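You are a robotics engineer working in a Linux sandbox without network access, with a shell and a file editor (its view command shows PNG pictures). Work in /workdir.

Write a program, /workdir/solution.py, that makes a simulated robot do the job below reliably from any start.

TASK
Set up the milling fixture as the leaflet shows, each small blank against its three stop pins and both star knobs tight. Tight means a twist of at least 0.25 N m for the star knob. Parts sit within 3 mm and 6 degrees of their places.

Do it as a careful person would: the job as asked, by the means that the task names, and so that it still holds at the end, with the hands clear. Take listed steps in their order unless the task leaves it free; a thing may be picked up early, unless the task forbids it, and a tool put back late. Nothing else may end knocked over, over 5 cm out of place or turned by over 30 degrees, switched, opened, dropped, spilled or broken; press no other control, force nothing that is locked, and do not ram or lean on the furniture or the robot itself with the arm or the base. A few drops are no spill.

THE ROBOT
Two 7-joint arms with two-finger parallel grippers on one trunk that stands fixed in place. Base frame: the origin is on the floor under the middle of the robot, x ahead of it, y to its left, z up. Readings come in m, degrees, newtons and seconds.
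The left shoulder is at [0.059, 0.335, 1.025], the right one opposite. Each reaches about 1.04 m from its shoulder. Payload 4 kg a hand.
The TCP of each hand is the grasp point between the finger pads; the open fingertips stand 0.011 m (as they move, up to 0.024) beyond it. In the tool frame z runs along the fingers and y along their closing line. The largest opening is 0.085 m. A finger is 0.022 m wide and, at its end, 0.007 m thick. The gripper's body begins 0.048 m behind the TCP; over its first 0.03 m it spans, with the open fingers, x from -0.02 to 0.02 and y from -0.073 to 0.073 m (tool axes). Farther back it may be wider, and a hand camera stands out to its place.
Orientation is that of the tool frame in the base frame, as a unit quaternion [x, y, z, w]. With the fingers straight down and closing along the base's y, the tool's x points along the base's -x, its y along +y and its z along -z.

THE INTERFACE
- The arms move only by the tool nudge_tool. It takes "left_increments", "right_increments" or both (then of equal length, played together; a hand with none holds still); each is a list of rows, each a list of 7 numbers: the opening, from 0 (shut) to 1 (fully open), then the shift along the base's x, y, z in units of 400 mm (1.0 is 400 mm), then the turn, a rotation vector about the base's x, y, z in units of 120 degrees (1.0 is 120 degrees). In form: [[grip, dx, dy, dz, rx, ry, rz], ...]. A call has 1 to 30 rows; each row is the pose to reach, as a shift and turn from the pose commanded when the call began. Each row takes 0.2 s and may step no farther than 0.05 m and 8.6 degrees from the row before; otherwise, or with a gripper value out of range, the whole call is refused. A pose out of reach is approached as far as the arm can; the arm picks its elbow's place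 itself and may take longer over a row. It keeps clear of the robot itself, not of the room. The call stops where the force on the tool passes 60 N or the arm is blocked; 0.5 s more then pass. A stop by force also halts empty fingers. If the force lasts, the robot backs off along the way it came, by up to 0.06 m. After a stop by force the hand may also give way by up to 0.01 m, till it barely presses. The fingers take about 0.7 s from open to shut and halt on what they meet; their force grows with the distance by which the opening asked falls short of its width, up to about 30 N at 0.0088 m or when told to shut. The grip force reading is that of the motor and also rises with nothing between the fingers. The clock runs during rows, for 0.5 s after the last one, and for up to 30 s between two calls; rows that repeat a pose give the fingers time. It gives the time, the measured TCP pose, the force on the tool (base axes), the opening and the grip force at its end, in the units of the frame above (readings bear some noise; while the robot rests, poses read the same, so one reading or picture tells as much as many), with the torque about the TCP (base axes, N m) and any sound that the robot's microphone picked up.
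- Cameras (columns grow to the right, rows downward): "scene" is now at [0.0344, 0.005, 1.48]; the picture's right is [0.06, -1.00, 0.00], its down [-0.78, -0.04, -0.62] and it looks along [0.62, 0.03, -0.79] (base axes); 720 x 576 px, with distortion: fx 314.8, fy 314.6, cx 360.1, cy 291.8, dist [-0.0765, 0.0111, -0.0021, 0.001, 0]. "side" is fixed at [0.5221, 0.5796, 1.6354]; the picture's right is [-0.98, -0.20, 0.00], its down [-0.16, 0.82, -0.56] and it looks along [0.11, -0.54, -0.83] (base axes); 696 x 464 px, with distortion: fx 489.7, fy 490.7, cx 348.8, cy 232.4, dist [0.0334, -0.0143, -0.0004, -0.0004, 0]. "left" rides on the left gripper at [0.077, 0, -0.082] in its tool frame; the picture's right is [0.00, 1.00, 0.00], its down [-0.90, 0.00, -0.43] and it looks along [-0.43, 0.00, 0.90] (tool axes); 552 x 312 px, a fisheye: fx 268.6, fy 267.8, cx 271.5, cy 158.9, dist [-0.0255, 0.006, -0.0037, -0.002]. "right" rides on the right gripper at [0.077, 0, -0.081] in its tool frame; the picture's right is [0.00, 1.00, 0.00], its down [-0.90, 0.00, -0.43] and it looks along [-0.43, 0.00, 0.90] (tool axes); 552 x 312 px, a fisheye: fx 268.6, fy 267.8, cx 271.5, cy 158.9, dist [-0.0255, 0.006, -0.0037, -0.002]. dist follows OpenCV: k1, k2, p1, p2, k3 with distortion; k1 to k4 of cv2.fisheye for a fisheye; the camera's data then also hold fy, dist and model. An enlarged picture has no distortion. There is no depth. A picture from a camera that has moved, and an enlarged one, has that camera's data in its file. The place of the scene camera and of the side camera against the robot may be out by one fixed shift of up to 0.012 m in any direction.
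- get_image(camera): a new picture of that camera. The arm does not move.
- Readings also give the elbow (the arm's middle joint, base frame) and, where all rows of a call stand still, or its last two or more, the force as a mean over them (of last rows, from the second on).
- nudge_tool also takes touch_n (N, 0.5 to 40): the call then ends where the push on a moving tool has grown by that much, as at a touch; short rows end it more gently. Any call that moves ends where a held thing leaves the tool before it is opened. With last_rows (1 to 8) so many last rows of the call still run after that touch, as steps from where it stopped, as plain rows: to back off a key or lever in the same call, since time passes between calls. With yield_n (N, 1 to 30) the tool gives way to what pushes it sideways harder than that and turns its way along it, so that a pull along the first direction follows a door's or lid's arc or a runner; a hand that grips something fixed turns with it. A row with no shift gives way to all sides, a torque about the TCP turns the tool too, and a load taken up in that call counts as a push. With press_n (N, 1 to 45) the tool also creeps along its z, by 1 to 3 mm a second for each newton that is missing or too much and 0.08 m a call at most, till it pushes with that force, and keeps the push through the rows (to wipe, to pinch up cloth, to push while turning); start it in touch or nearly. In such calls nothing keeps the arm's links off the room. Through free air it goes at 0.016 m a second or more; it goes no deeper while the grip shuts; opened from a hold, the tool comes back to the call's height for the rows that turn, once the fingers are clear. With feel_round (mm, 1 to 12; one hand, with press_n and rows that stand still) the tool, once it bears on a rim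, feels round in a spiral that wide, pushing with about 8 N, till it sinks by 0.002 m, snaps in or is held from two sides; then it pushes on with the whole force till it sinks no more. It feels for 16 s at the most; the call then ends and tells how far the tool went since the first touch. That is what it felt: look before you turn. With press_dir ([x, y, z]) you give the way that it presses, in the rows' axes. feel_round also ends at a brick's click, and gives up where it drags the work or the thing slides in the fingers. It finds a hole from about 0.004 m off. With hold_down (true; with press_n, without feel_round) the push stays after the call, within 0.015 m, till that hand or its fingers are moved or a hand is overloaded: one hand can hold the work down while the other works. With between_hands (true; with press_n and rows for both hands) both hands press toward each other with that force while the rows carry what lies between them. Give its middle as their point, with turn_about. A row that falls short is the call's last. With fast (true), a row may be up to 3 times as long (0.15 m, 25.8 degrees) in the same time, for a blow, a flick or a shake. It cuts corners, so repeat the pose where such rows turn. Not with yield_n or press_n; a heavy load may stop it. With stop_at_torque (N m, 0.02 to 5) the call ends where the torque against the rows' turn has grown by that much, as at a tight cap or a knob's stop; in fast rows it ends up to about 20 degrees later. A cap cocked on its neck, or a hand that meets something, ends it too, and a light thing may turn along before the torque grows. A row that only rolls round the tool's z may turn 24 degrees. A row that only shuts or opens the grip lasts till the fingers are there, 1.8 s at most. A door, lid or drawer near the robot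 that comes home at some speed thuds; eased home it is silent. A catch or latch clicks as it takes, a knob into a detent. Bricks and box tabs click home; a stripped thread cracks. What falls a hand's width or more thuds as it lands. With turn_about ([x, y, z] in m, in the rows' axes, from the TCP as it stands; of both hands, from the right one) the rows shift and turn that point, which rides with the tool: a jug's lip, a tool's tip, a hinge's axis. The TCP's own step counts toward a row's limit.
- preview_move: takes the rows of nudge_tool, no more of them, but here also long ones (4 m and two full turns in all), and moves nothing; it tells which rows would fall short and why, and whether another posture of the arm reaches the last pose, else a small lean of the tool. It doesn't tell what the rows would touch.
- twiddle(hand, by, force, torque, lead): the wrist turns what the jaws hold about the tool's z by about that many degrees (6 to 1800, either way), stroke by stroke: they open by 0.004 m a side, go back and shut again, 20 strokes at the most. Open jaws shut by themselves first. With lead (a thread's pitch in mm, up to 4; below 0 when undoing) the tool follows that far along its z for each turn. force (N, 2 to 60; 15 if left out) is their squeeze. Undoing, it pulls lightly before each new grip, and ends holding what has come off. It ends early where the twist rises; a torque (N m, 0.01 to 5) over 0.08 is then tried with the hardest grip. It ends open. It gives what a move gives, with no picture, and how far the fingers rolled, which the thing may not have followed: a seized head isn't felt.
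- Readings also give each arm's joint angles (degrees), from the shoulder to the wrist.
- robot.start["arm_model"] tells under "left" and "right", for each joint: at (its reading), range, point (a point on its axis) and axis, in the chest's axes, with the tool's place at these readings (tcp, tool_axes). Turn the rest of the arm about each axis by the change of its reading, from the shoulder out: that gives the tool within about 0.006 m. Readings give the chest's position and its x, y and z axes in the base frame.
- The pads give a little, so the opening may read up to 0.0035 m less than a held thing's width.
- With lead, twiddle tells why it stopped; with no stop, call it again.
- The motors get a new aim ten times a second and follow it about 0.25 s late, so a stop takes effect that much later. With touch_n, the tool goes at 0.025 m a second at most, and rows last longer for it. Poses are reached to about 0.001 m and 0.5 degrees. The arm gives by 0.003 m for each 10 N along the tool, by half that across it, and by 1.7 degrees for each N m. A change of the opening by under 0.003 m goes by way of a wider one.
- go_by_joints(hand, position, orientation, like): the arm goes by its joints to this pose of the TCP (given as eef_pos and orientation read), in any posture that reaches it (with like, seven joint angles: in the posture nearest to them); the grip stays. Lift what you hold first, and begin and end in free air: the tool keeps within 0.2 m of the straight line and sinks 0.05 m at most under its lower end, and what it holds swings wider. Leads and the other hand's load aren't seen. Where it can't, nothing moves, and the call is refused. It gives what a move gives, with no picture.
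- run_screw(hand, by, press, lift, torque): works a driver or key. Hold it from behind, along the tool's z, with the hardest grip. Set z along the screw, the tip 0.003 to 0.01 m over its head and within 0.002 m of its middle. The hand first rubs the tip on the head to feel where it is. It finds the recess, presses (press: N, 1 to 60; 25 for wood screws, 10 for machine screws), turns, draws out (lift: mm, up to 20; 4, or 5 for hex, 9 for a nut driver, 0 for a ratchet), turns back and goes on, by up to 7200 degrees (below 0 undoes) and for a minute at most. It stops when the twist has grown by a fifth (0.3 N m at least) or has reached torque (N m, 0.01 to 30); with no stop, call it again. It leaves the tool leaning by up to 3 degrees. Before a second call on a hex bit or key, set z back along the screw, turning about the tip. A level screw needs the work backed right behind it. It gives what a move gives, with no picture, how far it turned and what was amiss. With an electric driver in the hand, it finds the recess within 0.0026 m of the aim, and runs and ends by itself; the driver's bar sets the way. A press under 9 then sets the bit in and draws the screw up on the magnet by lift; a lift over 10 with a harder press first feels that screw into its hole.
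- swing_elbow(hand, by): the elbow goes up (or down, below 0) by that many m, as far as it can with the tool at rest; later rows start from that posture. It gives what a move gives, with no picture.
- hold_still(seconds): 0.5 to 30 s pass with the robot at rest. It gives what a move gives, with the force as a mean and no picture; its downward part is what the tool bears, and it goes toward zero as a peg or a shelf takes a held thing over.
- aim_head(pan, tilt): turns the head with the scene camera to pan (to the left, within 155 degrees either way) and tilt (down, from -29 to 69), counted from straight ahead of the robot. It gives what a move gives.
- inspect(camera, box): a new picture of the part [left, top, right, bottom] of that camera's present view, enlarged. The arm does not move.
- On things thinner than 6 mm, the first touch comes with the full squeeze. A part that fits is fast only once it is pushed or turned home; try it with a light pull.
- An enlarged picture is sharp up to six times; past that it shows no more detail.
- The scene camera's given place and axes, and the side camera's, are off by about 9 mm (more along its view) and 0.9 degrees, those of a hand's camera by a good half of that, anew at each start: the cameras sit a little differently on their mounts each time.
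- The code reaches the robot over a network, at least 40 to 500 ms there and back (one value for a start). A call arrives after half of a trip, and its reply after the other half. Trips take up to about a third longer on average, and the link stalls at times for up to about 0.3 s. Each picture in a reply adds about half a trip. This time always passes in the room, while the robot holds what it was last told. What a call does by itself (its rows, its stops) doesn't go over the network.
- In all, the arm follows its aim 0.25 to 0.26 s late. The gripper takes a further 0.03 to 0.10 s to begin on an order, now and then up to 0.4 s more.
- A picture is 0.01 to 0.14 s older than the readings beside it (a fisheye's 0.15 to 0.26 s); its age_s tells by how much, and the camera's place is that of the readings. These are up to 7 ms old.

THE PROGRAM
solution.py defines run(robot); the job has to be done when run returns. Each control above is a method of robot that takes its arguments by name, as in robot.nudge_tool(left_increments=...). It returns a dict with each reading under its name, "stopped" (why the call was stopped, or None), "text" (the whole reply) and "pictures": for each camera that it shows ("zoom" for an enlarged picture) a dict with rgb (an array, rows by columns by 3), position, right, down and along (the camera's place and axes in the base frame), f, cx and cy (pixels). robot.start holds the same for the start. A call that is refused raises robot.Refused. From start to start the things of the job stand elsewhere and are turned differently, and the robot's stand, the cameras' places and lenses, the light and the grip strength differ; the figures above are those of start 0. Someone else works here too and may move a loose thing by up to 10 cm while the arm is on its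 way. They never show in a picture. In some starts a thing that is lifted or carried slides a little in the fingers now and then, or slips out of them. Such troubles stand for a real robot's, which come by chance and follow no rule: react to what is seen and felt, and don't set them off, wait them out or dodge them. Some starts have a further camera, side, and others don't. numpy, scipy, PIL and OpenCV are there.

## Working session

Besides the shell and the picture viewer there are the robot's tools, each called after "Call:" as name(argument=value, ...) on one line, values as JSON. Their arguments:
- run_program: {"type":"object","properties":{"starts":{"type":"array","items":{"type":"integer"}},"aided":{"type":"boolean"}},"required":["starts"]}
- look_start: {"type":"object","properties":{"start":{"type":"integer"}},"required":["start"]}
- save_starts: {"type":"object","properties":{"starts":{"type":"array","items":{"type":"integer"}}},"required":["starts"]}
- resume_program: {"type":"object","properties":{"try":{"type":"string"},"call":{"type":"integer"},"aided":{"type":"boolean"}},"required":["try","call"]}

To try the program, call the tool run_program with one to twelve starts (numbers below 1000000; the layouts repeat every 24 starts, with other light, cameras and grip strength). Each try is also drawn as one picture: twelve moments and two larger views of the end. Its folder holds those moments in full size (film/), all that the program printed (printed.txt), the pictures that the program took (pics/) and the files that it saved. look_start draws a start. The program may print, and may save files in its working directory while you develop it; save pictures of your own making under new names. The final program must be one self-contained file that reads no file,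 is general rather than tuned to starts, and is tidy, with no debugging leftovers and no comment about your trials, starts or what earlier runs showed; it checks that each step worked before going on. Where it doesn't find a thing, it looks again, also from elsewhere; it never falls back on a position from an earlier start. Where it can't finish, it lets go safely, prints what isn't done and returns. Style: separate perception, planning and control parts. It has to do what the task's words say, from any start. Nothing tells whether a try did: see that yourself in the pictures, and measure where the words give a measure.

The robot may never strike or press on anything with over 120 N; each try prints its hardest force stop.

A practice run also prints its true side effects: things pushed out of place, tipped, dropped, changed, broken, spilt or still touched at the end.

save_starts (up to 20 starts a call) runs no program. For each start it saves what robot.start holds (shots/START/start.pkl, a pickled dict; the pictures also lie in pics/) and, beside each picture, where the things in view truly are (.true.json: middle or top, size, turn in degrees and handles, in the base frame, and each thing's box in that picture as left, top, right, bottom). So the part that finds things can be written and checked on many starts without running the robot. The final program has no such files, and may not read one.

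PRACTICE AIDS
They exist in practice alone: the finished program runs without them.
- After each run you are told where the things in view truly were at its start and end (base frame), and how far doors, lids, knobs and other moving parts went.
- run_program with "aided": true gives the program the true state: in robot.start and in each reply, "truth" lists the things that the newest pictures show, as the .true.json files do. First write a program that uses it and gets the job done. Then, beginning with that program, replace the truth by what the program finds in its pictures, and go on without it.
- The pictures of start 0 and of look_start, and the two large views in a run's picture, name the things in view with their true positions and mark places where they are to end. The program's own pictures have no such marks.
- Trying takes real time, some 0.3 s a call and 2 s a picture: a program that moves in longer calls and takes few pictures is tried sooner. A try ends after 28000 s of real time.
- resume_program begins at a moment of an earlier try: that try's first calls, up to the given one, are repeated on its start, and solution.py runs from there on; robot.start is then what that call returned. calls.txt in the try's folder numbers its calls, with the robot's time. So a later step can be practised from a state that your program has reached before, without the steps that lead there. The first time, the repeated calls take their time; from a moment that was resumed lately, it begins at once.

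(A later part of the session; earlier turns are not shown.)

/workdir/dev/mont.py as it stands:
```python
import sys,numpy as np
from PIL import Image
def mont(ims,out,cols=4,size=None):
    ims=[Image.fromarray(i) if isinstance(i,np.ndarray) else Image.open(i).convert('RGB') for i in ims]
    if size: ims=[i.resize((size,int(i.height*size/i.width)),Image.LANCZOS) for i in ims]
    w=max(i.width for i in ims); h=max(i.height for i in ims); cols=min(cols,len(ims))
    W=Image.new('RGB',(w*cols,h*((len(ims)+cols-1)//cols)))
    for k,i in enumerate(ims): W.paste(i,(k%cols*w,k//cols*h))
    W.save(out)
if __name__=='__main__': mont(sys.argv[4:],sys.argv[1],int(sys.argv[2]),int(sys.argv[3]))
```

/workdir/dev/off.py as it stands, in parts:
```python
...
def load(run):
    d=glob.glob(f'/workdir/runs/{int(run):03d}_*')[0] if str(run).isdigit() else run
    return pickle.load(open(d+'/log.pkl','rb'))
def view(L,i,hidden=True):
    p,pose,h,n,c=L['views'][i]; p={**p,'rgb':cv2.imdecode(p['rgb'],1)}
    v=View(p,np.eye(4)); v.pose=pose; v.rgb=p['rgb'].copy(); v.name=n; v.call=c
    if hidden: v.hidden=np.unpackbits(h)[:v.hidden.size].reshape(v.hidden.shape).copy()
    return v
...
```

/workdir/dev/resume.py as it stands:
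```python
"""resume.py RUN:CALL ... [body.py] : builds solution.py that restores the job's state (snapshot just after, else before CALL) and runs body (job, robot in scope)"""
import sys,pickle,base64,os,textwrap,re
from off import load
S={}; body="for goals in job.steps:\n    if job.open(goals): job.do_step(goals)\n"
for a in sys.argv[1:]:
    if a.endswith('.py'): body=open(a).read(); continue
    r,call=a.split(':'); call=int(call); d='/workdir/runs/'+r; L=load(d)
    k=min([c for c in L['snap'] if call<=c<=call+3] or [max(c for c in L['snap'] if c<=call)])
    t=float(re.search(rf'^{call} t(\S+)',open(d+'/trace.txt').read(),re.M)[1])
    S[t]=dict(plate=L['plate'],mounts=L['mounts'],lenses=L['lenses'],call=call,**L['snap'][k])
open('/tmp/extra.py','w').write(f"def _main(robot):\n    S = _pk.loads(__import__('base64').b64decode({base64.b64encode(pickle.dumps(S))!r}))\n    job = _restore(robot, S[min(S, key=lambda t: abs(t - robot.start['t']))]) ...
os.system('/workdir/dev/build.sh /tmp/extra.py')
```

```bash
cd /workdir/dev; python3 resume.py 033_start121:538; cat /workdir/src/c_planning.py
```

```text
1921 dev/core.py
# ======================================================================================================
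# Planning: viewpoints, grips, reach and paths
# ======================================================================================================

SHOULDERS = {'left': np.array([60.0, 335.0, 1025.0]), 'right': np.array([60.0, -335.0, 1025.0])}
WRIST_ON_TOOL = np.array([0.0, 0.0, -309.5])
WRIST_REACH = 290.0, 728.0
FREE_AIR = 1000.0               # a height at which a hand is far above everything on the bench
PARKED = {'left': shift(500, 450, FREE_AIR) @ leaning(15, 15), 'right': shift(500, -450, FREE_AIR) @ leaning(-15, 15)}
PARKED_JOINTS = [-15.0, 13.0, 0.0, 102.0, 0.0, 50.0, 0.0]
LEAST_CLEARANCE = 1.5
ALL_ROUND = tuple(range(0, 360, 15))


def inward(side):
    """The sign of the azimuths that point from this arm's side toward the middle."""
    return -1 if side == 'left' else 1


def rising_over(height, obstacles):
    return [thing for thing in obstacles if thing.top > height + 1.0]


def strain(side, tool):
    """How awkward a tool pose is for an arm; infinite where it is out of reach."""
    wrist = apply(tool, WRIST_ON_TOOL) - SHOULDERS[side]
    twist = abs(wrap(heading(tool) - np.degrees(np.arctan2(wrist[1], wrist[0]))))
    cramp = WRIST_REACH[0] - np.linalg.norm(wrist)
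    stretch = max(np.linalg.norm(wrist), np.linalg.norm(wrist + [0, 0, 60])) - WRIST_REACH[1]
    if cramp > 0 or stretch > 0 or twist > 115:
        return np.inf
    across = inward(side) * wrist[1] - 350
    return (twist / 70) ** 2 + max(0.0, 2 + cramp / 30, 1 + stretch / 25) + max(0.0, across / 100)


def pose_cost(side, tool, opening, obstacles):
    """The strain of a tool pose, plus a price for coming near to things."""
    cost = strain(side, tool)
    if np.isfinite(cost):
        room = clearance(apply(tool, gripper_points(opening)), obstacles, 9.0)
        cost += np.inf if room < LEAST_CLEARANCE else 0.1 * (9 - room) ** 2
    return cost


def halfway(start, end):
    """The tool pose between two others. It faces the front, as the wrist cannot turn through the back."""
    leans = [turn(z=-heading(pose)) @ shift(*-origin(pose)) @ pose for pose in (start, end)]
    return shift(*(origin(start) + origin(end)) / 2) @ turn(z=(heading(start) + heading(end)) / 2) @ blend(*leans, 0.5)


def plan_path(start, end, points, obstacles):
    """Waypoints up, across and down, as low as keeps these points of the tool's frame well clear."""
    offset, rotation = difference(start, end)
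    shares = np.linspace(0, 1, int(np.linalg.norm(offset) / 24 + np.linalg.norm(rotation) / 20) + 2)
    lowest = min(start[2, 3], end[2, 3])
    for level in np.arange(lowest, lowest + 200, 10):
        first, last = (raised(pose, max(0.0, level - pose[2, 3])) for pose in (start, end))
        middle = halfway(first, last)
        if all(clearance(apply(blend(middle, pose, share), points), obstacles, 15.0) > 14
               for pose in (first, last) for share in shares):
            break
    return [first, middle, last, end]


# ---- Viewpoints of the hand cameras ------------------------------------------------------------------

OPEN_TO_LOOK = 80


def viewing_pose(target, azimuth, lean, distance):
    """The tool pose at which the hand camera looks straight at the target."""
    return shift(*target) @ leaning(azimuth, lean) @ shift(*-(CAMERA_ON_TOOL + distance * CAMERA_AXIS))


def calibration_poses(side, plate):
    """Views of the plate that differ enough to tell every error of the camera's mount apart."""
    return [viewing_pose(origin(plate) + [ahead, inward(side) * across, 0], inward(side) * azimuth, lean, distance)
            for azimuth, lean, distance, ahead, across in
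            [(0, 25, 260, 15, -70), (80, 30, 235, 0, 10), (25, 10, 235, -40, 0), (10, 28, 260, 15, 70),
             (-30, 33, 240, 15, 0), (20, 40, 240, 25, 0)]]


def overview_poses(side, plate):
    """Views down on this arm's half of the bench, each with the point that it looks at."""
    targets = [origin(plate) + [ahead, -inward(side) * outward, -PLATE_THICKNESS]
               for ahead, outward in [(-120, 300), (90, 300), (70, 60), (-120, 60)]]
    return [(viewing_pose(target, 0, 35, 370), target) for target in targets]


def plan_close_look(target, obstacles):
    """The arm and four tool poses from which its camera sees the target from different sides; or None."""
    for azimuths, slant, distance in itertools.product(((-30, 0, 30), (-60, 60)), (0.65, 0.3), (175, 205, 240, 280)):
        choices = []
        for side, lean, azimuth in itertools.product(SHOULDERS, (20, 32, 44), azimuths):
            poses = [viewing_pose(target, azimuth, lean + more, distance) @ shift(y=aside * slant * distance)
                     for aside, more in ((-1, 5), (0, 30), (1, 5), (0, 0))]
            cost = sum(pose_cost(side, pose, OPEN_TO_LOOK, obstacles) for pose in poses)
            choices.append((cost + lean / 30, side, poses))
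        cost, side, poses = min(choices, key=lambda choice: choice[0])
        if cost < 7:
            return side, poses
    return None


# ---- Parts that stand as they should -------------------------------------------------------------------

@dataclass(frozen=True)
class Grasp:
    """One way in which the fingers take a part."""
    width: float                # between the pads
    low: float                  # height of the pads' lowest corner over the part's underside
    ahead: float                # how far the fingertips stand ahead of the part's middle
    azimuths: tuple             # choices for the tool's heading, in the part's frame
    price: float = 0.0
    aside: float = 0.0          # from the part's middle to the middle between the pads

    @property
    def drop(self):
        """How high over its place the part is let go, where the pads reach below it."""
        return max(0.0, 1.2 - self.low)

    def grip(self, azimuth, lean):
        """The tool's pose in the part's frame."""
        height = self.low + PAD_HALF_WIDTH * abs(np.sin(np.radians(lean)))
        tips = shift(self.ahead if lean >= 0 else -self.ahead, self.aside, height)
        return turn(z=azimuth) @ tips @ leaning(0, lean) @ shift(z=-fingertip(self.width))


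GRASPS = {BUTTON: [Grasp(16, 1.3, 5.5, ALL_ROUND)],
          PIN: [Grasp(12, 10, 5, ALL_ROUND)],
          BLANK: [Grasp(44, 4, ahead, (0, 180), price) for ahead, price in ((6, 0), (12, 0.5), (0, 1))],
          CLAMP: [Grasp(24, 2.5, ahead, (0, 180), price) for ahead, price in ((4, 0), (-8, 0.5))],
          WASHER: [Grasp(26, -3, 4, ALL_ROUND), Grasp(26, 0.8, 7, ALL_ROUND, 8)],
          # A lobe faces a hollow, so the middle between the pads is off the knob's axis.
          KNOB: [Grasp(36, 13, 4, tuple(range(first, 360, 72)), aside=aside)
                 for first, aside in ((18, -1.4), (54, 1.4))]}
LEANS = (22, 15, 29, 36, 43)
LEAST_PLAY = 7                  # how much wider than a part the fingers open round it


@dataclass
class Transfer:
    """A part's way from where it lies to where it is set down."""
    side: str
    part: Thing
    grip: np.ndarray            # the tool's pose in the part's frame
    width: float                # between the pads
    target: np.ndarray          # the part's pose as it is let go
    cost: float
    play: int = LEAST_PLAY

    @property
    def opening(self):
        return self.width + self.play


def widened(transfer, others):
    """The transfer with the fingers as wide open round the part as its neighbours allow."""
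    points = apply(transfer.part.pose @ transfer.grip, gripper_points(transfer.opening))
    room = clearance(points, rising_over(points[:, 2].min() - 1, others))
    return replace(transfer, play=transfer.play + round(np.clip(room - 3.5, 0, 9)))


def without(part, things):
    return [thing for thing in things if thing is not part]


def plan_transfer(parts, goal, obstacles):
    """The easiest way to bring one of the parts to the goal, or None if there is none."""
    def easiest(side, grasp, lean, pose, others):
        others = rising_over(pose[2, 3] + min(grasp.low - 1, 0), others)
        return min((pose_cost(side, pose @ grasp.grip(azimuth, lean), grasp.width + LEAST_PLAY, others), azimuth)
                   for azimuth in grasp.azimuths)

    round_goal = [thing for thing in obstacles if thing not in parts or distance_to(thing, origin(goal.pose)) > 0]
    best, least = None, np.inf
    for grasp, lean, side in itertools.product(GRASPS[goal.kind], LEANS, SHOULDERS):
        free_to_turn = replace(grasp, azimuths=ALL_ROUND) if goal.kind is KNOB else grasp
        target = raised(goal.pose, grasp.drop)
        cost, at_goal = easiest(side, free_to_turn, lean, target, round_goal)
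        cost += ((lean - LEANS[0]) / 12) ** 2 + grasp.price
        for part in parts if cost < least else []:
            more, at_part = easiest(side, grasp, lean, part.pose, without(part, obstacles))
            if cost + more < least:
                least = cost + more
                best = Transfer(side, part, grasp.grip(at_part, lean), grasp.width,
                                target @ turn(z=at_goal - at_part), least)
    return best and widened(best, without(best.part, obstacles))


def ways_out(points, distance, others):
    """The level shifts that bring these points no nearer to anything, those into most room first."""
    for offset in sorted(circle(distance, 0, 18), key=lambda offset: -clearance(points + offset, others)):
        rooms = [clearance(points + share * offset, others) for share in np.linspace(0, 1, 12)]
        if min(rooms) > min(rooms[0] - 0.2, 4):
            yield offset


def plan_slide(part, offset, point, width, others, pushed=None):
    """The easiest way to move the lowest corner of the fingertips from a point by an offset, or None.

    If a thing is to be pushed, the fingers begin clear of it and then run well into it."""
    best, least = None, np.inf
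    for side, azimuth, lean in itertools.product(SHOULDERS, range(-90, 91, 30), (15, 29, 43, 55)):
        tool = shift(*point) @ Grasp(width, 0, PAD_HALF_WIDTH * np.cos(np.radians(lean)), ()).grip(azimuth, lean)
        way = [shift(*share * offset) @ tool for share in np.linspace(0, 1, 5)]
        cost = lean / 30
        for pose in way:
            cost += pose_cost(side, pose, width, others) / 2 if cost < least else 0
        if cost < least and pushed:
            gaps = [clearance(apply(pose, gripper_points(width)), [pushed]) for pose in way]
            cost += 0 if gaps[0] > 0 and min(gaps) < -3.5 else np.inf
        if cost < least:
            least = cost
            best = Transfer(side, part, inverse(part.pose) @ tool, width, shift(*offset) @ part.pose, cost, play=0)
    return best


def plan_drag(parts, goal, obstacles):
    """How the fingertips, pressed on a part that cannot be gripped, slide it to where it can; or None."""
    for off_middle, distance, part in itertools.product((0, 9), (25, 45, 70, 100), parts):
        others = rising_over(part.pose[2, 3], without(part, obstacles))
        for offset in ways_out(part.points(), distance, others):
            moved = Thing(part.kind, shift(*offset) @ part.pose)
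            if clearance(moved.points(), others) > 15 and plan_transfer([moved], goal, without(part, obstacles)):
                point = apply(part.pose, [0, 0, part.kind.height]) + offset * off_middle / distance
                transfer = plan_slide(part, offset, point, 10, others)
                if transfer:
                    return transfer
    return None


# ---- Parts that have fallen ------------------------------------------------------------------------------
# The pose of a fallen part keeps its y axis level. The hand takes it leaning back and sets it down
# leaning forward, or the other way round, which stands it up.

LEANS_AT_FALLEN = (20, 5, 40, -15, -30, 60)
AHEAD_OF_FALLEN = (-7.7, -5.5, -3, 0.5, 3, 5.5, 8, 12, 16)
HIGHEST_RELEASE = 6.5           # a peg that is let go this high over its place is in its hole and drops home


def lowest_pad_corner(tool, width):
    return apply(tool, [(x, 0, fingertip(width)) for x in (-PAD_HALF_WIDTH, PAD_HALF_WIDTH)])[:, 2].min()


def floor_of(part, obstacles):
    """The height down to which the fingers go beside a fallen part."""
    middle, head = part.surface().mean(axis=0), apply(part.pose, [0, 0, part.kind.height / 2])
    return max(floor_under(middle, obstacles), head[2] - max(9, 0.4 * part.kind.length))


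def hold_depth(tool, width, contacts):
    """How far the best of the points of contact lies inside the edge of the pads."""
    x, _, z = apply(inverse(tool), contacts).T
    return np.minimum(PAD_HALF_WIDTH - np.abs(x), fingertip(width) - z).max()


def holds_on_fallen(part, others):
    """The ways in which a fallen part can lie between the pads: (pose, grasp, points of contact, play)."""
    kind, level = part.kind, abs(tilt(part.pose) - 90) < 10
    sides = Grasp(kind.width, 1, 0, (0, 180))
    axis = np.outer(kind.height / 2 + np.linspace(-1, 1, 7) * min(0.35 * kind.height, 10), [0, 0, 1])
    for roll in ALL_ROUND[::2] if abs(part.pose[2, 2]) > 0.99 else [0]:
        yield part.pose @ turn(z=roll), sides, apply(part.pose, axis), LEAST_PLAY
    if level and kind in (BUTTON, PIN):
        ends = Grasp(kind.height + kind.shank, 1, 0, (90, 270), price=3)
        yield part.pose, ends, apply(part.pose, [(0, 0, (kind.height - kind.shank) / 2)]), LEAST_PLAY
    # Pads that shut askew on a lying pin turn it into line.
    for skew in (-35, 35) if level and kind is PIN else ():
        pose = turn_about(apply(part.pose, axis.mean(axis=0)), (0, 0, skew)) @ part.pose
        if clearance(Thing(kind, pose).surface(), others) > 1:
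            yield pose, replace(sides, price=2.5), apply(pose, axis), LEAST_PLAY + 16


def grips_on_fallen(part, obstacles):
    """The ways to take a fallen part, as transfers that have no target yet."""
    floor = floor_of(part, obstacles)
    others = rising_over(floor, obstacles)
    for pose, grasp, contacts, play in holds_on_fallen(part, others):
        frame = shift(*contacts.mean(axis=0)[:2], floor) @ turn(z=heading(pose @ turn(z=90)) - 90)
        for azimuth, lean, ahead in itertools.product(grasp.azimuths, LEANS_AT_FALLEN, AHEAD_OF_FALLEN):
            tool = frame @ replace(grasp, ahead=ahead).grip(azimuth, lean)
            depth = hold_depth(tool, grasp.width, contacts)
            for side in SHOULDERS if depth > 2.5 else []:
                cost = (pose_cost(side, tool, grasp.width + play, others) + grasp.price + max(0, 5.5 - depth)
                        + abs(lean - 20) / 30 + abs(ahead - 5.5) / 10)
                if np.isfinite(cost):
                    yield Transfer(side, Thing(part.kind, pose), inverse(pose) @ tool, grasp.width, None, cost, play)


def plan_regrip(part, targets, obstacles):
    """The easiest way to bring a fallen part to one of the targets, given as (price, pose, height of its floor)."""
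    best, least = None, np.inf
    for transfer in sorted(grips_on_fallen(part, obstacles), key=lambda transfer: transfer.cost):
        for price, pose, floor in targets:
            tool = pose @ transfer.grip
            lean = np.degrees(np.arctan2(tool[2, 0], -tool[2, 2]))
            if transfer.cost + price > least or abs(tool[2, 1]) > 0.15 or not -32 < lean < 62:
                continue
            lift = max(0.0, floor + 1 - lowest_pad_corner(tool, transfer.width))
            cost = pose_cost(transfer.side, raised(tool, lift), transfer.width + LEAST_PLAY,
                             rising_over(floor, obstacles))
            cost += transfer.cost + price + 0.3 * lift
            if cost < least and lift < HIGHEST_RELEASE:
                best, least = replace(transfer, target=raised(pose, lift), cost=cost), cost
    return best and widened(best, obstacles)


def plan_setting_down(part, angle, plate, obstacles):
    """How to set a fallen part at this tilt on a free spot of the bench, where it is easy to take; or None."""
    kind, bench = part.kind, plate[2, 3] - PLATE_THICKNESS
    others = rising_over(bench, obstacles)
    points = Thing(kind, turn(y=angle)).surface()
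    resting = shift(-points[:, 0].mean(), 0, -points[:, 2].min()) @ turn(y=angle)
    radius = np.ptp(points[:, 0]) / 2
    spots = [np.r_[plate[:2, 3] + [x, y], bench] for x in range(-150, 76, 25) for y in range(-400, 401, 25)]
    rooms = [clearance(spot[None], others, radius + 55) - radius for spot in spots]
    next_lean = min(LEANS_AT_FALLEN) if angle and kind.shank else LEANS[0]
    next_grip = Grasp(kind.width, 1, 0, ()).grip(0, next_lean)
    targets = []
    for side, yaw in itertools.product(SHOULDERS, ALL_ROUND):
        next_yaw = yaw if next_lean < 0 else wrap(yaw, 180)
        choices = [(pose_cost(side, shift(*spot) @ turn(z=next_yaw) @ next_grip, 50, others) + (55 - room) / 15,
                    shift(*spot) @ turn(z=yaw) @ resting, bench) for spot, room in zip(spots, rooms) if room > 20]
        targets += sorted(choices, key=lambda choice: choice[0])[:12:3]
    return plan_regrip(part, [target for target in targets if target[0] < 6], obstacles)


def plan_rescue(part, holes, plate, obstacles):
    """How to put a fallen part as it should stand, or else on its side so that this can be done next; or None."""
    transfer = None
    if part.kind in (BUTTON, PIN):
        targets = [(0, hole @ turn(z=yaw), hole[2, 3]) for hole in holes for yaw in ALL_ROUND]
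        transfer = plan_regrip(part, targets, obstacles)
    elif part.kind.shank:
        transfer = plan_setting_down(part, 0, plate, obstacles)
    return transfer or plan_setting_down(part, np.clip(tilt(part.pose), *part.kind.lying), plate, obstacles)


def plan_sweep(part, plate, obstacles):
    """How the shut fingers push a fallen part out of a corner where it cannot be gripped; or None."""
    floor, box = floor_of(part, obstacles), bounds(part)
    others = rising_over(floor, obstacles)
    middle = np.r_[box.pose[:2, 3], floor + 2]
    for push in (35, 20, 10):
        for offset in ways_out(part.surface(), push, others):
            ahead, across = offset / push, np.cross(offset / push, [0, 0, 1])
            extent = ((middle - part.surface()) @ ahead).max()
            if floor > plate[2, 3] - 1 and ahead[0] > 0:
                continue                # it might roll off the far side of the plate and out of reach
            for gap, aside in itertools.product((7, 14, 24), (0, 7, -7, 13, -13)):
                behind = middle - (extent + gap) * ahead + aside * across
                transfer = plan_slide(part, (push + gap) * ahead, behind, 0, others, box)
                if transfer:
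                    return transfer
    return None
```

Call:
resume_program(try="033_start121", call=538, aided=true)

```text
start 121: the program ran to its end; ended at 1585 s after 240 calls; force stops 0; side effects: none; picture: runs/041_start121/film.png
truly, at the start (base frame, m): rest button middle [0.583, 0.357, 0.759], turned -94.0 degrees; rest button middle [0.579, 0.311, 0.759], turned -94.0 degrees; rest button middle [0.576, 0.265, 0.759], turned -94.0 degrees; rest button middle [0.629, 0.353, 0.759], turned -94.0 degrees; rest button middle [0.625, 0.308, 0.759], turned -94.0 degrees; rest button middle [0.622, 0.262, 0.759], turned -94.0 degrees; stop pin middle [0.562, -0.176, 0.767], turned -80.0 degrees; stop pin middle [0.57, -0.221, 0.767], turned -80.0 degrees; stop pin middle [0.578, -0.267, 0.767], turned -80.0 degrees; stop pin middle [0.607, -0.168, 0.767], turned -80.0 degrees; stop pin middle [0.615, -0.213, 0.767], turned -80.0 degrees; stop pin middle [0.624, -0.259, 0.767], turned -80.0 degrees; small blank middle [0.726, 0.21, 0.75], turned -88.0 degrees; bridge clamp middle [0.753, 0.302, 0.747], turned 25.0 degrees; thick washer middle [0.568, 0.083, 0.754], turned -102.0 degrees; small blank middle [0.73, -0.174, 0.75], turned -96.0 degrees
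truly, at the end (base frame, m): rest button middle [0.689, 0.08, 0.765], turned -105.0 degrees; rest button middle [0.723, -0.014, 0.765], turned -75.0 degrees; rest button middle [0.755, 0.08, 0.765], turned -120.0 degrees; rest button middle [0.723, 0.094, 0.765], turned 59.0 degrees; rest button middle [0.755, 0.0, 0.765], turned -75.0 degrees; rest button middle [0.689, 0.0, 0.765], turned -75.0 degrees; stop pin middle [0.759, 0.113, 0.773], turned -44.0 degrees; stop pin middle [0.759, -0.033, 0.773], turned 169.0 degrees; stop pin middle [0.689, -0.033, 0.773], turned 153.0 degrees; stop pin middle [0.689, 0.112, 0.773], turned -70.0 degrees; stop pin middle [0.781, 0.084, 0.773], turned -45.0 degrees; stop pin middle [0.781, -0.004, 0.773], turned -68.0 degrees; small blank middle [0.725, 0.084, 0.786], turned -90.0 degrees; bridge clamp middle [0.757, 0.039, 0.803], turned -90.0 degrees; thick washer middle [0.757, 0.04, 0.812], turned -120.0 degrees; small blank middle [0.725, -0.005, 0.786], turned -90.0 degrees
Trying again, as the thick washer is not where it should be.
Trying again, as the thick washer is not where it should be.
Trying again, as the thick washer is not where it should be.
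Trying again, as the thick washer is not where it should be.
Trying again, as the thick washer is not where it should be.
Trying again, as the thick washer is not where it should be.
Trying again, as the thick washer is not where it should be.
Trying again, as the thick washer is not where it should be.
Trying again, as the thick washer is not where it should be.
Trying again, as the thick washer is not where it should be.
Trying again, as the thick washer is not where it should be.
Trying again, as the thick washer is not where it should be.
CRASH Trouble('a thick washer could not be fitted')
real 483s cpu 181s
```

```bash
cd /workdir/dev; head -c 9000 ../runs/041_start121/trace.txt | cut -c1-260
```

```text
>> do_step [2]
## snapshot 538 17 0
>> advance [1]
>> search_washer
      truth rest button [0.689, 0.08, 0.765] yaw -105.0 tilt 0 
      truth rest button [0.723, -0.014, 0.765] yaw -75.0 tilt 0 
      truth rest button [0.755, 0.08, 0.765] yaw -120.0 tilt 0 
      truth rest button [0.723, 0.094, 0.765] yaw 59.0 tilt 0 
      truth rest button [0.755, 0.0, 0.765] yaw -75.0 tilt 0 
      truth rest button [0.689, 0.0, 0.765] yaw -75.0 tilt 0 
      truth stop pin [0.759, 0.113, 0.773] yaw -44.0 tilt 4 
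      truth stop pin [0.759, -0.033, 0.773] yaw 169.0 tilt 1 
      truth stop pin [0.689, -0.033, 0.773] yaw 153.0 tilt 2 
      truth stop pin [0.689, 0.112, 0.773] yaw -70.0 tilt 0 
      truth stop pin [0.781, 0.084, 0.773] yaw -45.0 tilt 0 
      truth stop pin [0.781, -0.004, 0.773] yaw -68.0 tilt 0 
      truth small blank [0.725, 0.084, 0.786] yaw -90.0 tilt 0 
      truth bridge clamp [0.757, 0.039, 0.803] yaw -90.0 tilt 0 
      truth thick washer [0.757, 0.04, 0.812] yaw -120.0 tilt 0 
      truth small blank [0.725, -0.005, 0.786] yaw -90.0 tilt 0 
  = find_flat view0 thick washer [ 464.7 -125.3] [834.7 204.7] [51] -> thick washer<674.7 35.3 765.4 h0.0 t0.0> 18.1s
>> drag_clear thick washer<692.7 39.7 810.9 h-0.0 t0.0>
  = plan_drag [1] thick washer<692.7 39.7 810.9 h-0.0 t0.0> [52] -> Transfer('left', thick washer<674.7 35.3 765.4 h0.0 t0.0>, <-22.6 1.6 28.1 h0.0 t55.0>, 10, <650.1 39.7 765.4 h0.0 t0.0>, 5.03, 0) 5.7s
>> drag Transfer('left', thick washer<674.7 35.3 765.4 h0.0 t0.0>, <-22.6 1.6 28.1 h0.0 t55.0>, 10, <650.1 39.7 765.4 h0.0 t0.0>, 5.03, 0) [52]
540 t1061.0 l  n17 g10 d[ 151.6 -413.8 -175.1]  <652.7 37.6 825.2 h-0.2 t54.7> F [-0.1 -0.1 -0.3] T [-0.01, 0.02, 0.03] w10.0/0 q [77, 67, 60, 107, 28, -16, -91]  
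  = locate view1 thick washer<674.7 35.3 765.4 h0.0 t0.0> 7.00 -> (<674.6 35.2 765.4 h0.0 t0.0>, 1.00) 0.0s
542 t1063.7 l  n8 g10 d[ -0.2  -0.2 -30.3] {'touch_n': 4.0} <651.5 35.7 794.7 h-0.2 t54.7> F [-0.2 -0.3 -0.7] T [0.0, 0.01, -0.01] w10.0/0   
543 t1065.4 l  n5 g10 d[0. 0. 0.] {'press_n': 8.0, 'press_dir': [0, 0, -1]} <651.9 35.6 791.5 h0.1 t55.0> F [-1.8  0.5  5.8] T [-0.01, -0.08, -0.01] w10.0/0   
544 t1067.9 l  n9 g10 d[-24.6   4.3   0. ] {'press_n': 8.0, 'press_dir': [0, 0, -1]} <626.3 40.4 779.1 h0.1 t55.0> F [-0.9  0.1  0.8] T [0.04, 0.01, 0.03] w10.0/0   
545 t1069.4 l  n4 g10 d[ 0.  0. 30.]  <626.4 40.3 807.5 h0.0 t54.9> F [-0.3  0.   0.1] T [0.02, -0.01, -0.01] w10.0/0   
>> take_stock [1]
546 t1073.8 l  n16 g10 d[-126.3  409.6  191.1]  <500.0 450.4 1000.1 h14.7 t15.0> F [-0.4  0.3  0.6] T [-0.02, -0.03, -0.03] w10.0/0 q [-35, 14, -24, 102, 9, 49, -7]  
547 t1075.8 l go_by_joints n1 g0 d[0 0 0]  <500.3 449.9 999.5 h14.7 t15.0> F [ 0.7  0.5 -0.1] T [0.0, 0.0, -0.01] w10.0/0 q [-15, 12, 0, 103, 0, 49, 0]  
  survey (view2, view3) rack<603.0 308.6 740.4 h86.0 t0.0> rack<593.7 -218.5 740.4 h100.0 t0.0> star knob<545.0 185.6 740.4 h-21.0 t0.0> star knob<546.0 -102.9 740.4 h30.0 t0.0> washer tray<561.3 54.8 740.4 h77.9 t0.0> thick washer<555.2 26.5 752.4 h77.9 t0.0>
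  = locate view4 thick washer<692.7 39.7 810.9 h-0.0 t0.0> 3.00 -> (<696.0 40.1 810.9 h-0.0 t0.0>, 0.23) 0.0s
  = locate view4 thick washer<692.7 39.7 810.9 h-0.0 t0.0> 10.00 -> (<687.5 38.8 810.9 h-0.0 t0.0>, 0.35) 0.0s
  = locate view4 thick washer<692.7 39.7 810.9 h-0.0 t0.0> 20.00 -> (<712.5 38.3 810.9 h-0.0 t0.0>, 0.34) 0.0s
## snapshot 550 17 0
>> advance [1]
## snapshot 550 17 0
>> fit Transfer('left', thick washer<567.3 83.2 752.4 h77.9 t0.0>, <0.0 5.0 23.4 h-90.0 t22.0>, 26, <692.7 39.7 815.1 h60.0 t0.0>, 0.07, 13) thick washer<692.7 39.7 810.9 h-0.0 t0.0>
>> put_in  Transfer('left', thick washer<567.3 83.2 752.4 h77.9 t0.0>, <0.0 5.0 23.4 h-90.0 t22.0>, 26, <692.7 39.7 815.1 h60.0 t0.0>, 0.07, 13) thick washer<692.7 39.7 810.9 h-0.0 t0.0>
>> take  Transfer('left', thick washer<567.3 83.2 752.4 h77.9 t0.0>, <0.0 5.0 23.4 h-90.0 t22.0>, 26, <692.7 39.7 815.1 h60.0 t0.0>, 0.07, 13)
>> grip Transfer('left', thick washer<567.3 83.2 752.4 h77.9 t0.0>, <0.0 5.0 23.4 h-90.0 t22.0>, 26, <692.7 39.7 815.1 h60.0 t0.0>, 0.07, 13) [53]
551 t1083.0 l  n16 g39 d[  62.2 -365.7 -203.7]  <560.0 84.7 795.7 h-12.0 t21.9> F [ 0.3 -0.6 -0.6] T [0.02, -0.01, 0.01] w38.8/0 q [33, 40, 4, 106, 15, 13, -32]  
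  = locate view5 thick washer<567.3 83.2 752.4 h77.9 t0.0> 7.00 -> (<575.2 77.4 752.4 h77.9 t0.0>, 0.20) 0.0s
!! grip NotSeen the thick washer is not where it should be
!! take NotSeen the thick washer is not where it should be
!! put_in NotSeen the thick washer is not where it should be
!! fit NotSeen the thick washer is not where it should be
!! advance NotSeen the thick washer is not where it should be
>> empty_hands
>> take_stock [1]
553 t1087.3 l  n16 g39 d[-62.1 365.7 204.3]  <499.4 449.4 1002.4 h15.2 t14.9> F [-0.3  0.1  0.6] T [-0.01, 0.0, -0.02] w38.8/0 q [-14, 12, 1, 102, 0, 49, 0]  
  survey (view6, view7) rack<603.0 308.5 740.4 h85.9 t0.0> rack<593.7 -218.5 740.4 h100.0 t0.0> star knob<545.0 185.6 740.4 h-20.5 t0.0> star knob<546.1 -102.9 740.4 h30.3 t0.0> washer tray<561.3 54.8 740.4 h78.0 t0.0> thick washer<555.3 26.5 752.4 h78.0 t0.0>
  = locate view8 thick washer<692.7 39.7 810.9 h-0.0 t0.0> 3.00 -> (<695.0 39.7 810.9 h-0.0 t0.0>, 0.28) 0.0s
  = locate view8 thick washer<692.7 39.7 810.9 h-0.0 t0.0> 10.00 -> (<687.5 38.8 810.9 h-0.0 t0.0>, 0.34) 0.0s
  = locate view8 thick washer<692.7 39.7 810.9 h-0.0 t0.0> 20.00 -> (<712.5 38.2 810.9 h-0.0 t0.0>, 0.31) 0.0s
## snapshot 556 17 0
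>> advance [1]
## snapshot 556 17 0
>> fit Transfer('left', thick washer<555.3 26.5 752.4 h78.0 t0.0>, <0.0 5.0 23.4 h-90.0 t22.0>, 26, <692.7 39.7 815.1 h60.0 t0.0>, 0.13, 13) thick washer<692.7 39.7 810.9 h-0.0 t0.0>
>> put_in  Transfer('left', thick washer<555.3 26.5 752.4 h78.0 t0.0>, <0.0 5.0 23.4 h-90.0 t22.0>, 26, <692.7 39.7 815.1 h60.0 t0.0>, 0.13, 13) thick washer<692.7 39.7 810.9 h-0.0 t0.0>
>> take  Transfer('left', thick washer<555.3 26.5 752.4 h78.0 t0.0>, <0.0 5.0 23.4 h-90.0 t22.0>, 26, <692.7 39.7 815.1 h60.0 t0.0>, 0.13, 13)
>> grip Transfer('left', thick washer<555.3 26.5 752.4 h78.0 t0.0>, <0.0 5.0 23.4 h-90.0 t22.0>, 26, <692.7 39.7 815.1 h60.0 t0.0>, 0.13, 13) [52]
557 t1094.2 l  n16 g39 d[  50.5 -422.4 -204.6]  <550.4 27.3 797.3 h-11.9 t22.0> F [ 0.3 -0.6 -0.3] T [-0.02, 0.0, 0.03] w38.8/0 q [40, 42, 5, 101, 17, 17, -40]  
  = locate view9 thick washer<555.3 26.5 752.4 h78.0 t0.0> 7.00 -> (<563.2 20.5 752.4 h78.0 t0.0>, 0.23) 0.0s
!! grip NotSeen the thick washer is not where it should be
!! take NotSeen the thick washer is not where it should be
!! put_in NotSeen the thick washer is not where it should be
!! fit NotSeen the thick washer is not where it should be
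!! advance NotSeen the thick washer is not where it should be
>> empty_hands
>> take_stock [1]
559 t1098.5 l  n16 g39 d[-50.4 422.5 204. ]  <499.4 451.6 1000.5 h15.0 t14.9> F [-0.1  0.4  0.1] T [0.05, 0.01, -0.04] w38.8/0 q [-16, 12, 0, 102, 0, 49, 1]  
  survey (view10, view11) rack<603.0 308.5 740.4 h86.0 t0.0> rack<593.7 -218.4 740.4 h100.0 t0.0> star knob<545.0 185.6 740.4 h-20.8 t0.0> star knob<546.1 -102.9 740.4 h30.2 t0.0> washer tray<561.3 54.8 740.4 h78.0 t0.0> thick washer<555.3 26.5 752.4 h78.0 t0.
  = locate view12 thick washer<692.7 39.7 810.9 h-0.0 t0.0> 3.00 -> (<696.2 39.5 810.9 h-0.0 t0.0>, 0.23) 0.0s
  = locate view12 thick w
```

View /workdir/runs/041_start121/film.png

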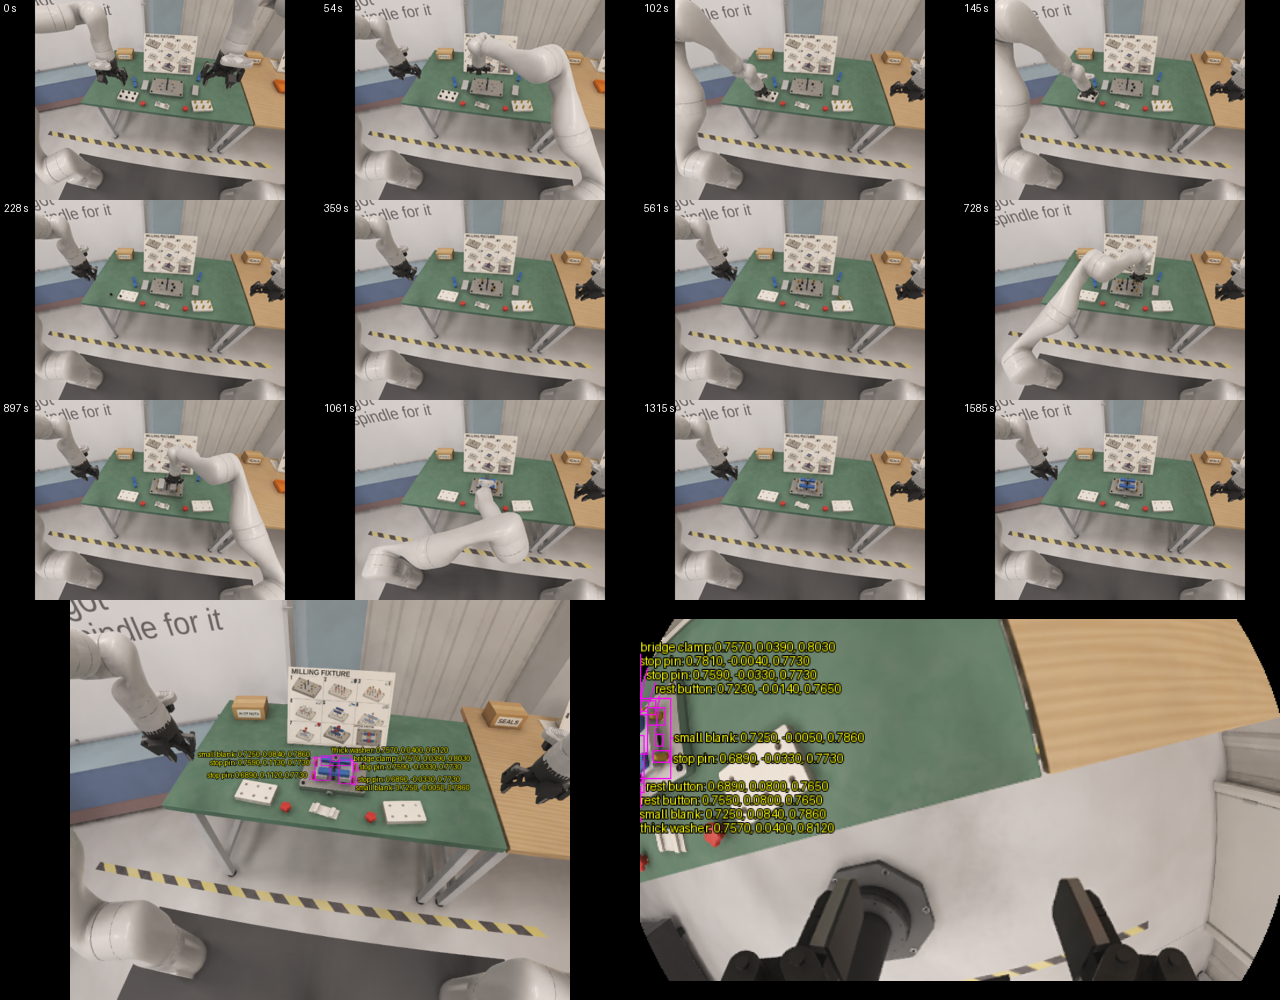

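```bash
cd /workdir/dev; grep -E "find_flat|plan_drag|!! advance|>> search|>> drag" ../runs/041_start121/trace.txt | cut -c1-220 | head -50; cat off.py | head -40; ls ../runs/041_start121/pics | head -30
```

```text
>> search_washer
  = find_flat view0 thick washer [ 464.7 -125.3] [834.7 204.7] [51] -> thick washer<674.7 35.3 765.4 h0.0 t0.0> 18.1s
>> drag_clear thick washer<692.7 39.7 810.9 h-0.0 t0.0>
  = plan_drag [1] thick washer<692.7 39.7 810.9 h-0.0 t0.0> [52] -> Transfer('left', thick washer<674.7 35.3 765.4 h0.0 t0.0>, <-22.6 1.6 28.1 h0.0 t55.0>, 10, <650.1 39.7 765.4 h0.0 t0.0>, 5.03, 0) 5.7s
>> drag Transfer('left', thick washer<674.7 35.3 765.4 h0.0 t0.0>, <-22.6 1.6 28.1 h0.0 t55.0>, 10, <650.1 39.7 765.4 h0.0 t0.0>, 5.03, 0) [52]
!! advance NotSeen the thick washer is not where it should be
!! advance NotSeen the thick washer is not where it should be
>> search_washer
  = find_flat view13 thick washer [ 464.7 -125.3] [834.7 204.7] [51] -> thick washer<666.0 36.4 765.4 h0.0 t0.0> 16.7s
>> drag_clear thick washer<692.7 39.7 810.9 h-0.0 t0.0>
  = plan_drag [1] thick washer<692.7 39.7 810.9 h-0.0 t0.0> [52] -> Transfer('left', thick washer<666.0 36.4 765.4 h0.0 t0.0>, <-13.8 0.0 28.1 h0.0 t55.0>, 10, <641.4 40.7 765.4 h0.0 t0.0>, 5.21, 0) 0.3s
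>> drag Transfer('left', thick washer<666.0 36.4 765.4 h0.0 t0.0>, <-13.8 0.0 28.1 h0.0 t55.0>, 10, <641.4 40.7 765.4 h0.0 t0.0>, 5.21, 0) [52]
>> search_washer
  = find_flat view18 thick washer [ 464.7 -125.3] [834.7 204.7] [51] -> None 17.2s
>> search_goals [1]
>> search_bench
!! advance NotSeen the thick washer is not where it should be
!! advance NotSeen the thick washer is not where it should be
>> search_washer
  = find_flat view39 thick washer [ 464.7 -125.3] [834.7 204.7] [51] -> None 16.0s
>> search_goals [1]
>> search_bench
!! advance NotSeen the thick washer is not where it should be
!! advance NotSeen the thick washer is not where it should be
>> search_washer
  = find_flat view60 thick washer [ 464.7 -125.3] [834.7 204.7] [51] -> None 16.1s
>> search_goals [1]
>> search_bench
!! advance NotSeen the thick washer is not where it should be
!! advance NotSeen the thick washer is not where it should be
>> search_washer
  = find_flat view81 thick washer [ 464.7 -125.3] [834.7 204.7] [51] -> None 18.1s
>> search_goals [1]
>> search_bench
!! advance NotSeen the thick washer is not where it should be
!! advance NotSeen the thick washer is not where it should be
>> search_washer
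  = find_flat view102 thick washer [ 464.7 -125.3] [834.7 204.7] [51] -> None 18.4s
>> search_goals [1]
>> search_bench
!! advance NotSeen the thick washer is not where it should be
!! advance NotSeen the thick washer is not where it should be
"""offline helpers"""
import sys,glob,pickle; sys.path.insert(0,'/workdir/dev')
import core; from core import *
from mont import mont
np.set_printoptions(precision=2,suppress=True,linewidth=200)
def load(run):
    d=glob.glob(f'/workdir/runs/{int(run):03d}_*')[0] if str(run).isdigit() else run
    return pickle.load(open(d+'/log.pkl','rb'))
def view(L,i,hidden=True):
    p,pose,h,n,c=L['views'][i]; p={**p,'rgb':cv2.imdecode(p['rgb'],1)}
    v=View(p,np.eye(4)); v.pose=pose; v.rgb=p['rgb'].copy(); v.name=n; v.call=c
    if hidden: v.hidden=np.unpackbits(h)[:v.hidden.size].reshape(v.hidden.shape).copy()
    return v
def draw(v,things,col=(255,0,255),r=0):
    for t in things:
        if t.kind.hull is None: pts=rounded_box(t.kind.length,t.kind.width,1,0); cv2.polylines(v.rgb,[np.round(v.project(apply(t.pose,pts))).astype('i4')],True,(0,255,255)); continue
        for u in v.project(apply(t.pose,outline(v,t.kind,t.pose)[0])): cv2.circle(v.rgb,tuple(np.round(u).astype(int).tolist()),r,col,-1)
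    return v.rgb
def edge_hidden(v):
    cv2.drawContours(v.rgb,cv2.findContours(v.hidden,cv2.RETR_LIST,cv2.CHAIN_APPROX_NONE)[0],-1,(0,200,255)); return v.rgb
def f(x): return f'<{x[0,3]:.1f} {x[1,3]:.1f} {x[2,3]:.1f} h{heading(x):.1f} t{np.degrees(np.arccos(np.clip(x[2,2],-1,1))):.1f}>'
597_zoom.json
597_zoom.png
600_zoom.json
600_zoom.png
607_zoom.json
607_zoom.png
608_zoom.json
608_zoom.png
609_zoom.json
609_zoom.png
611_zoom.json
611_zoom.png
613_zoom.json
613_zoom.png
614_zoom.json
614_zoom.png
615_zoom.json
615_zoom.png
617_zoom.json
617_zoom.png
619_zoom.json
619_zoom.png
620_zoom.json
620_zoom.png
621_zoom.json
621_zoom.png
622_zoom.json
622_zoom.png
625_zoom.json
625_zoom.png
```

```bash
cd /workdir/dev; cat mont.py; python3 - <<'E'
from off import *
L=load('/workdir/runs/041_start121')
ims=[view(L,i).rgb for i in (1,13,14,18,19,20)]
ims=[cv2.resize(i,(640,int(640*i.shape[0]/i.shape[1]))) for i in ims]
H=max(i.shape[0] for i in ims)
ims=[np.pad(i,((0,H-i.shape[0]),(0,0),(0,0))) for i in ims]
cv2.imwrite('/tmp/m.png',np.vstack([np.hstack(ims[:3]),np.hstack(ims[3:])])[...,::-1])
E
grep -n -A12 ">> drag Transfer('left', thick washer<666" ../runs/041_start121/trace.txt | cut -c1-220
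```

```text
import sys,numpy as np
from PIL import Image
def mont(ims,out,cols=4,size=None):
    ims=[Image.fromarray(i) if isinstance(i,np.ndarray) else Image.open(i).convert('RGB') for i in ims]
    if size: ims=[i.resize((size,int(i.height*size/i.width)),Image.LANCZOS) for i in ims]
    w=max(i.width for i in ims); h=max(i.height for i in ims); cols=min(cols,len(ims))
    W=Image.new('RGB',(w*cols,h*((len(ims)+cols-1)//cols)))
    for k,i in enumerate(ims): W.paste(i,(k%cols*w,k//cols*h))
    W.save(out)
if __name__=='__main__': mont(sys.argv[4:],sys.argv[1],int(sys.argv[2]),int(sys.argv[3]))
86:>> drag Transfer('left', thick washer<666.0 36.4 765.4 h0.0 t0.0>, <-13.8 0.0 28.1 h0.0 t55.0>, 10, <641.4 40.7 765.4 h0.0 t0.0>, 5.21, 0) [52]
87-564 t1123.3 l  n17 g10 d[ 152.4 -413.9 -176.7]  <651.7 35.1 823.7 h0.3 t54.9> F [ 0.2 -0.  -0.2] T [-0.03, 0.01, -0.03] w9.9/0 q [75, 64, 55, 107, 13, -14, -74]  
88-  = locate view14 thick washer<666.0 36.4 765.4 h0.0 t0.0> 7.00 -> (<666.0 36.6 765.4 h0.0 t0.0>, 0.92) 0.0s
89-566 t1126.0 l  n8 g10 d[  0.    0.4 -30. ] {'touch_n': 4.0} <652.9 36.8 793.0 h0.3 t54.9> F [-0.2  0.3 -0.7] T [-0.02, -0.02, 0.0] w9.9/0   
90-567 t1127.7 l  n5 g10 d[0. 0. 0.] {'press_n': 8.0, 'press_dir': [0, 0, -1]} <653.1 36.5 791.8 h0.4 t55.2> F [-1.9  0.6  6.3] T [0.05, -0.06, 0.0] w9.9/0   
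91-568 t1130.2 l  n9 g10 d[-24.6   4.3   0. ] {'press_n': 8.0, 'press_dir': [0, 0, -1]} <626.2 40.6 788.1 h0.3 t55.2> F [-3.9 -0.2  4.5] T [0.02, 0.04, -0.02] w9.9/0   
92-569 t1131.7 l  n4 g10 d[ 0.  0. 30.]  <628.9 41.0 815.8 h0.3 t55.1> F [-0.1  0.4 -0.9] T [-0.02, 0.0, 0.04] w9.9/0   
93->> take_stock [1]
94-570 t1135.6 l  n16 g10 d[-128.9  409.   184.2]  <498.7 449.2 1000.0 h14.8 t15.0> F [-0.3  0.5  0.1] T [0.01, 0.03, 0.02] w9.9/0 q [-19, 12, -5, 103, 1, 49, -1]  
95-  survey (view15, view16) rack<602.9 308.5 740.4 h86.0 t0.0> rack<593.6 -218.4 740.4 h100.0 t0.0> star knob<545.0 185.6 740.4 h-20.7 t0.0> star knob<546.0 -102.9 740.4 h30.0 t0.0> washer tray<561.3 54.8 740.4 h78.0 t0
96-  = locate view17 thick washer<692.7 39.7 810.9 h-0.0 t0.0> 3.00 -> (<695.8 39.9 810.9 h-0.0 t0.0>, 0.25) 0.0s
97-  = locate view17 thick washer<692.7 39.7 810.9 h-0.0 t0.0> 10.00 -> (<687.6 38.8 810.9 h-0.0 t0.0>, 0.34) 0.0s
98-  = locate view17 thick washer<692.7 39.7 810.9 h-0.0 t0.0> 20.00 -> (<712.5 38.2 810.9 h-0.0 t0.0>, 0.32) 0.0s
```

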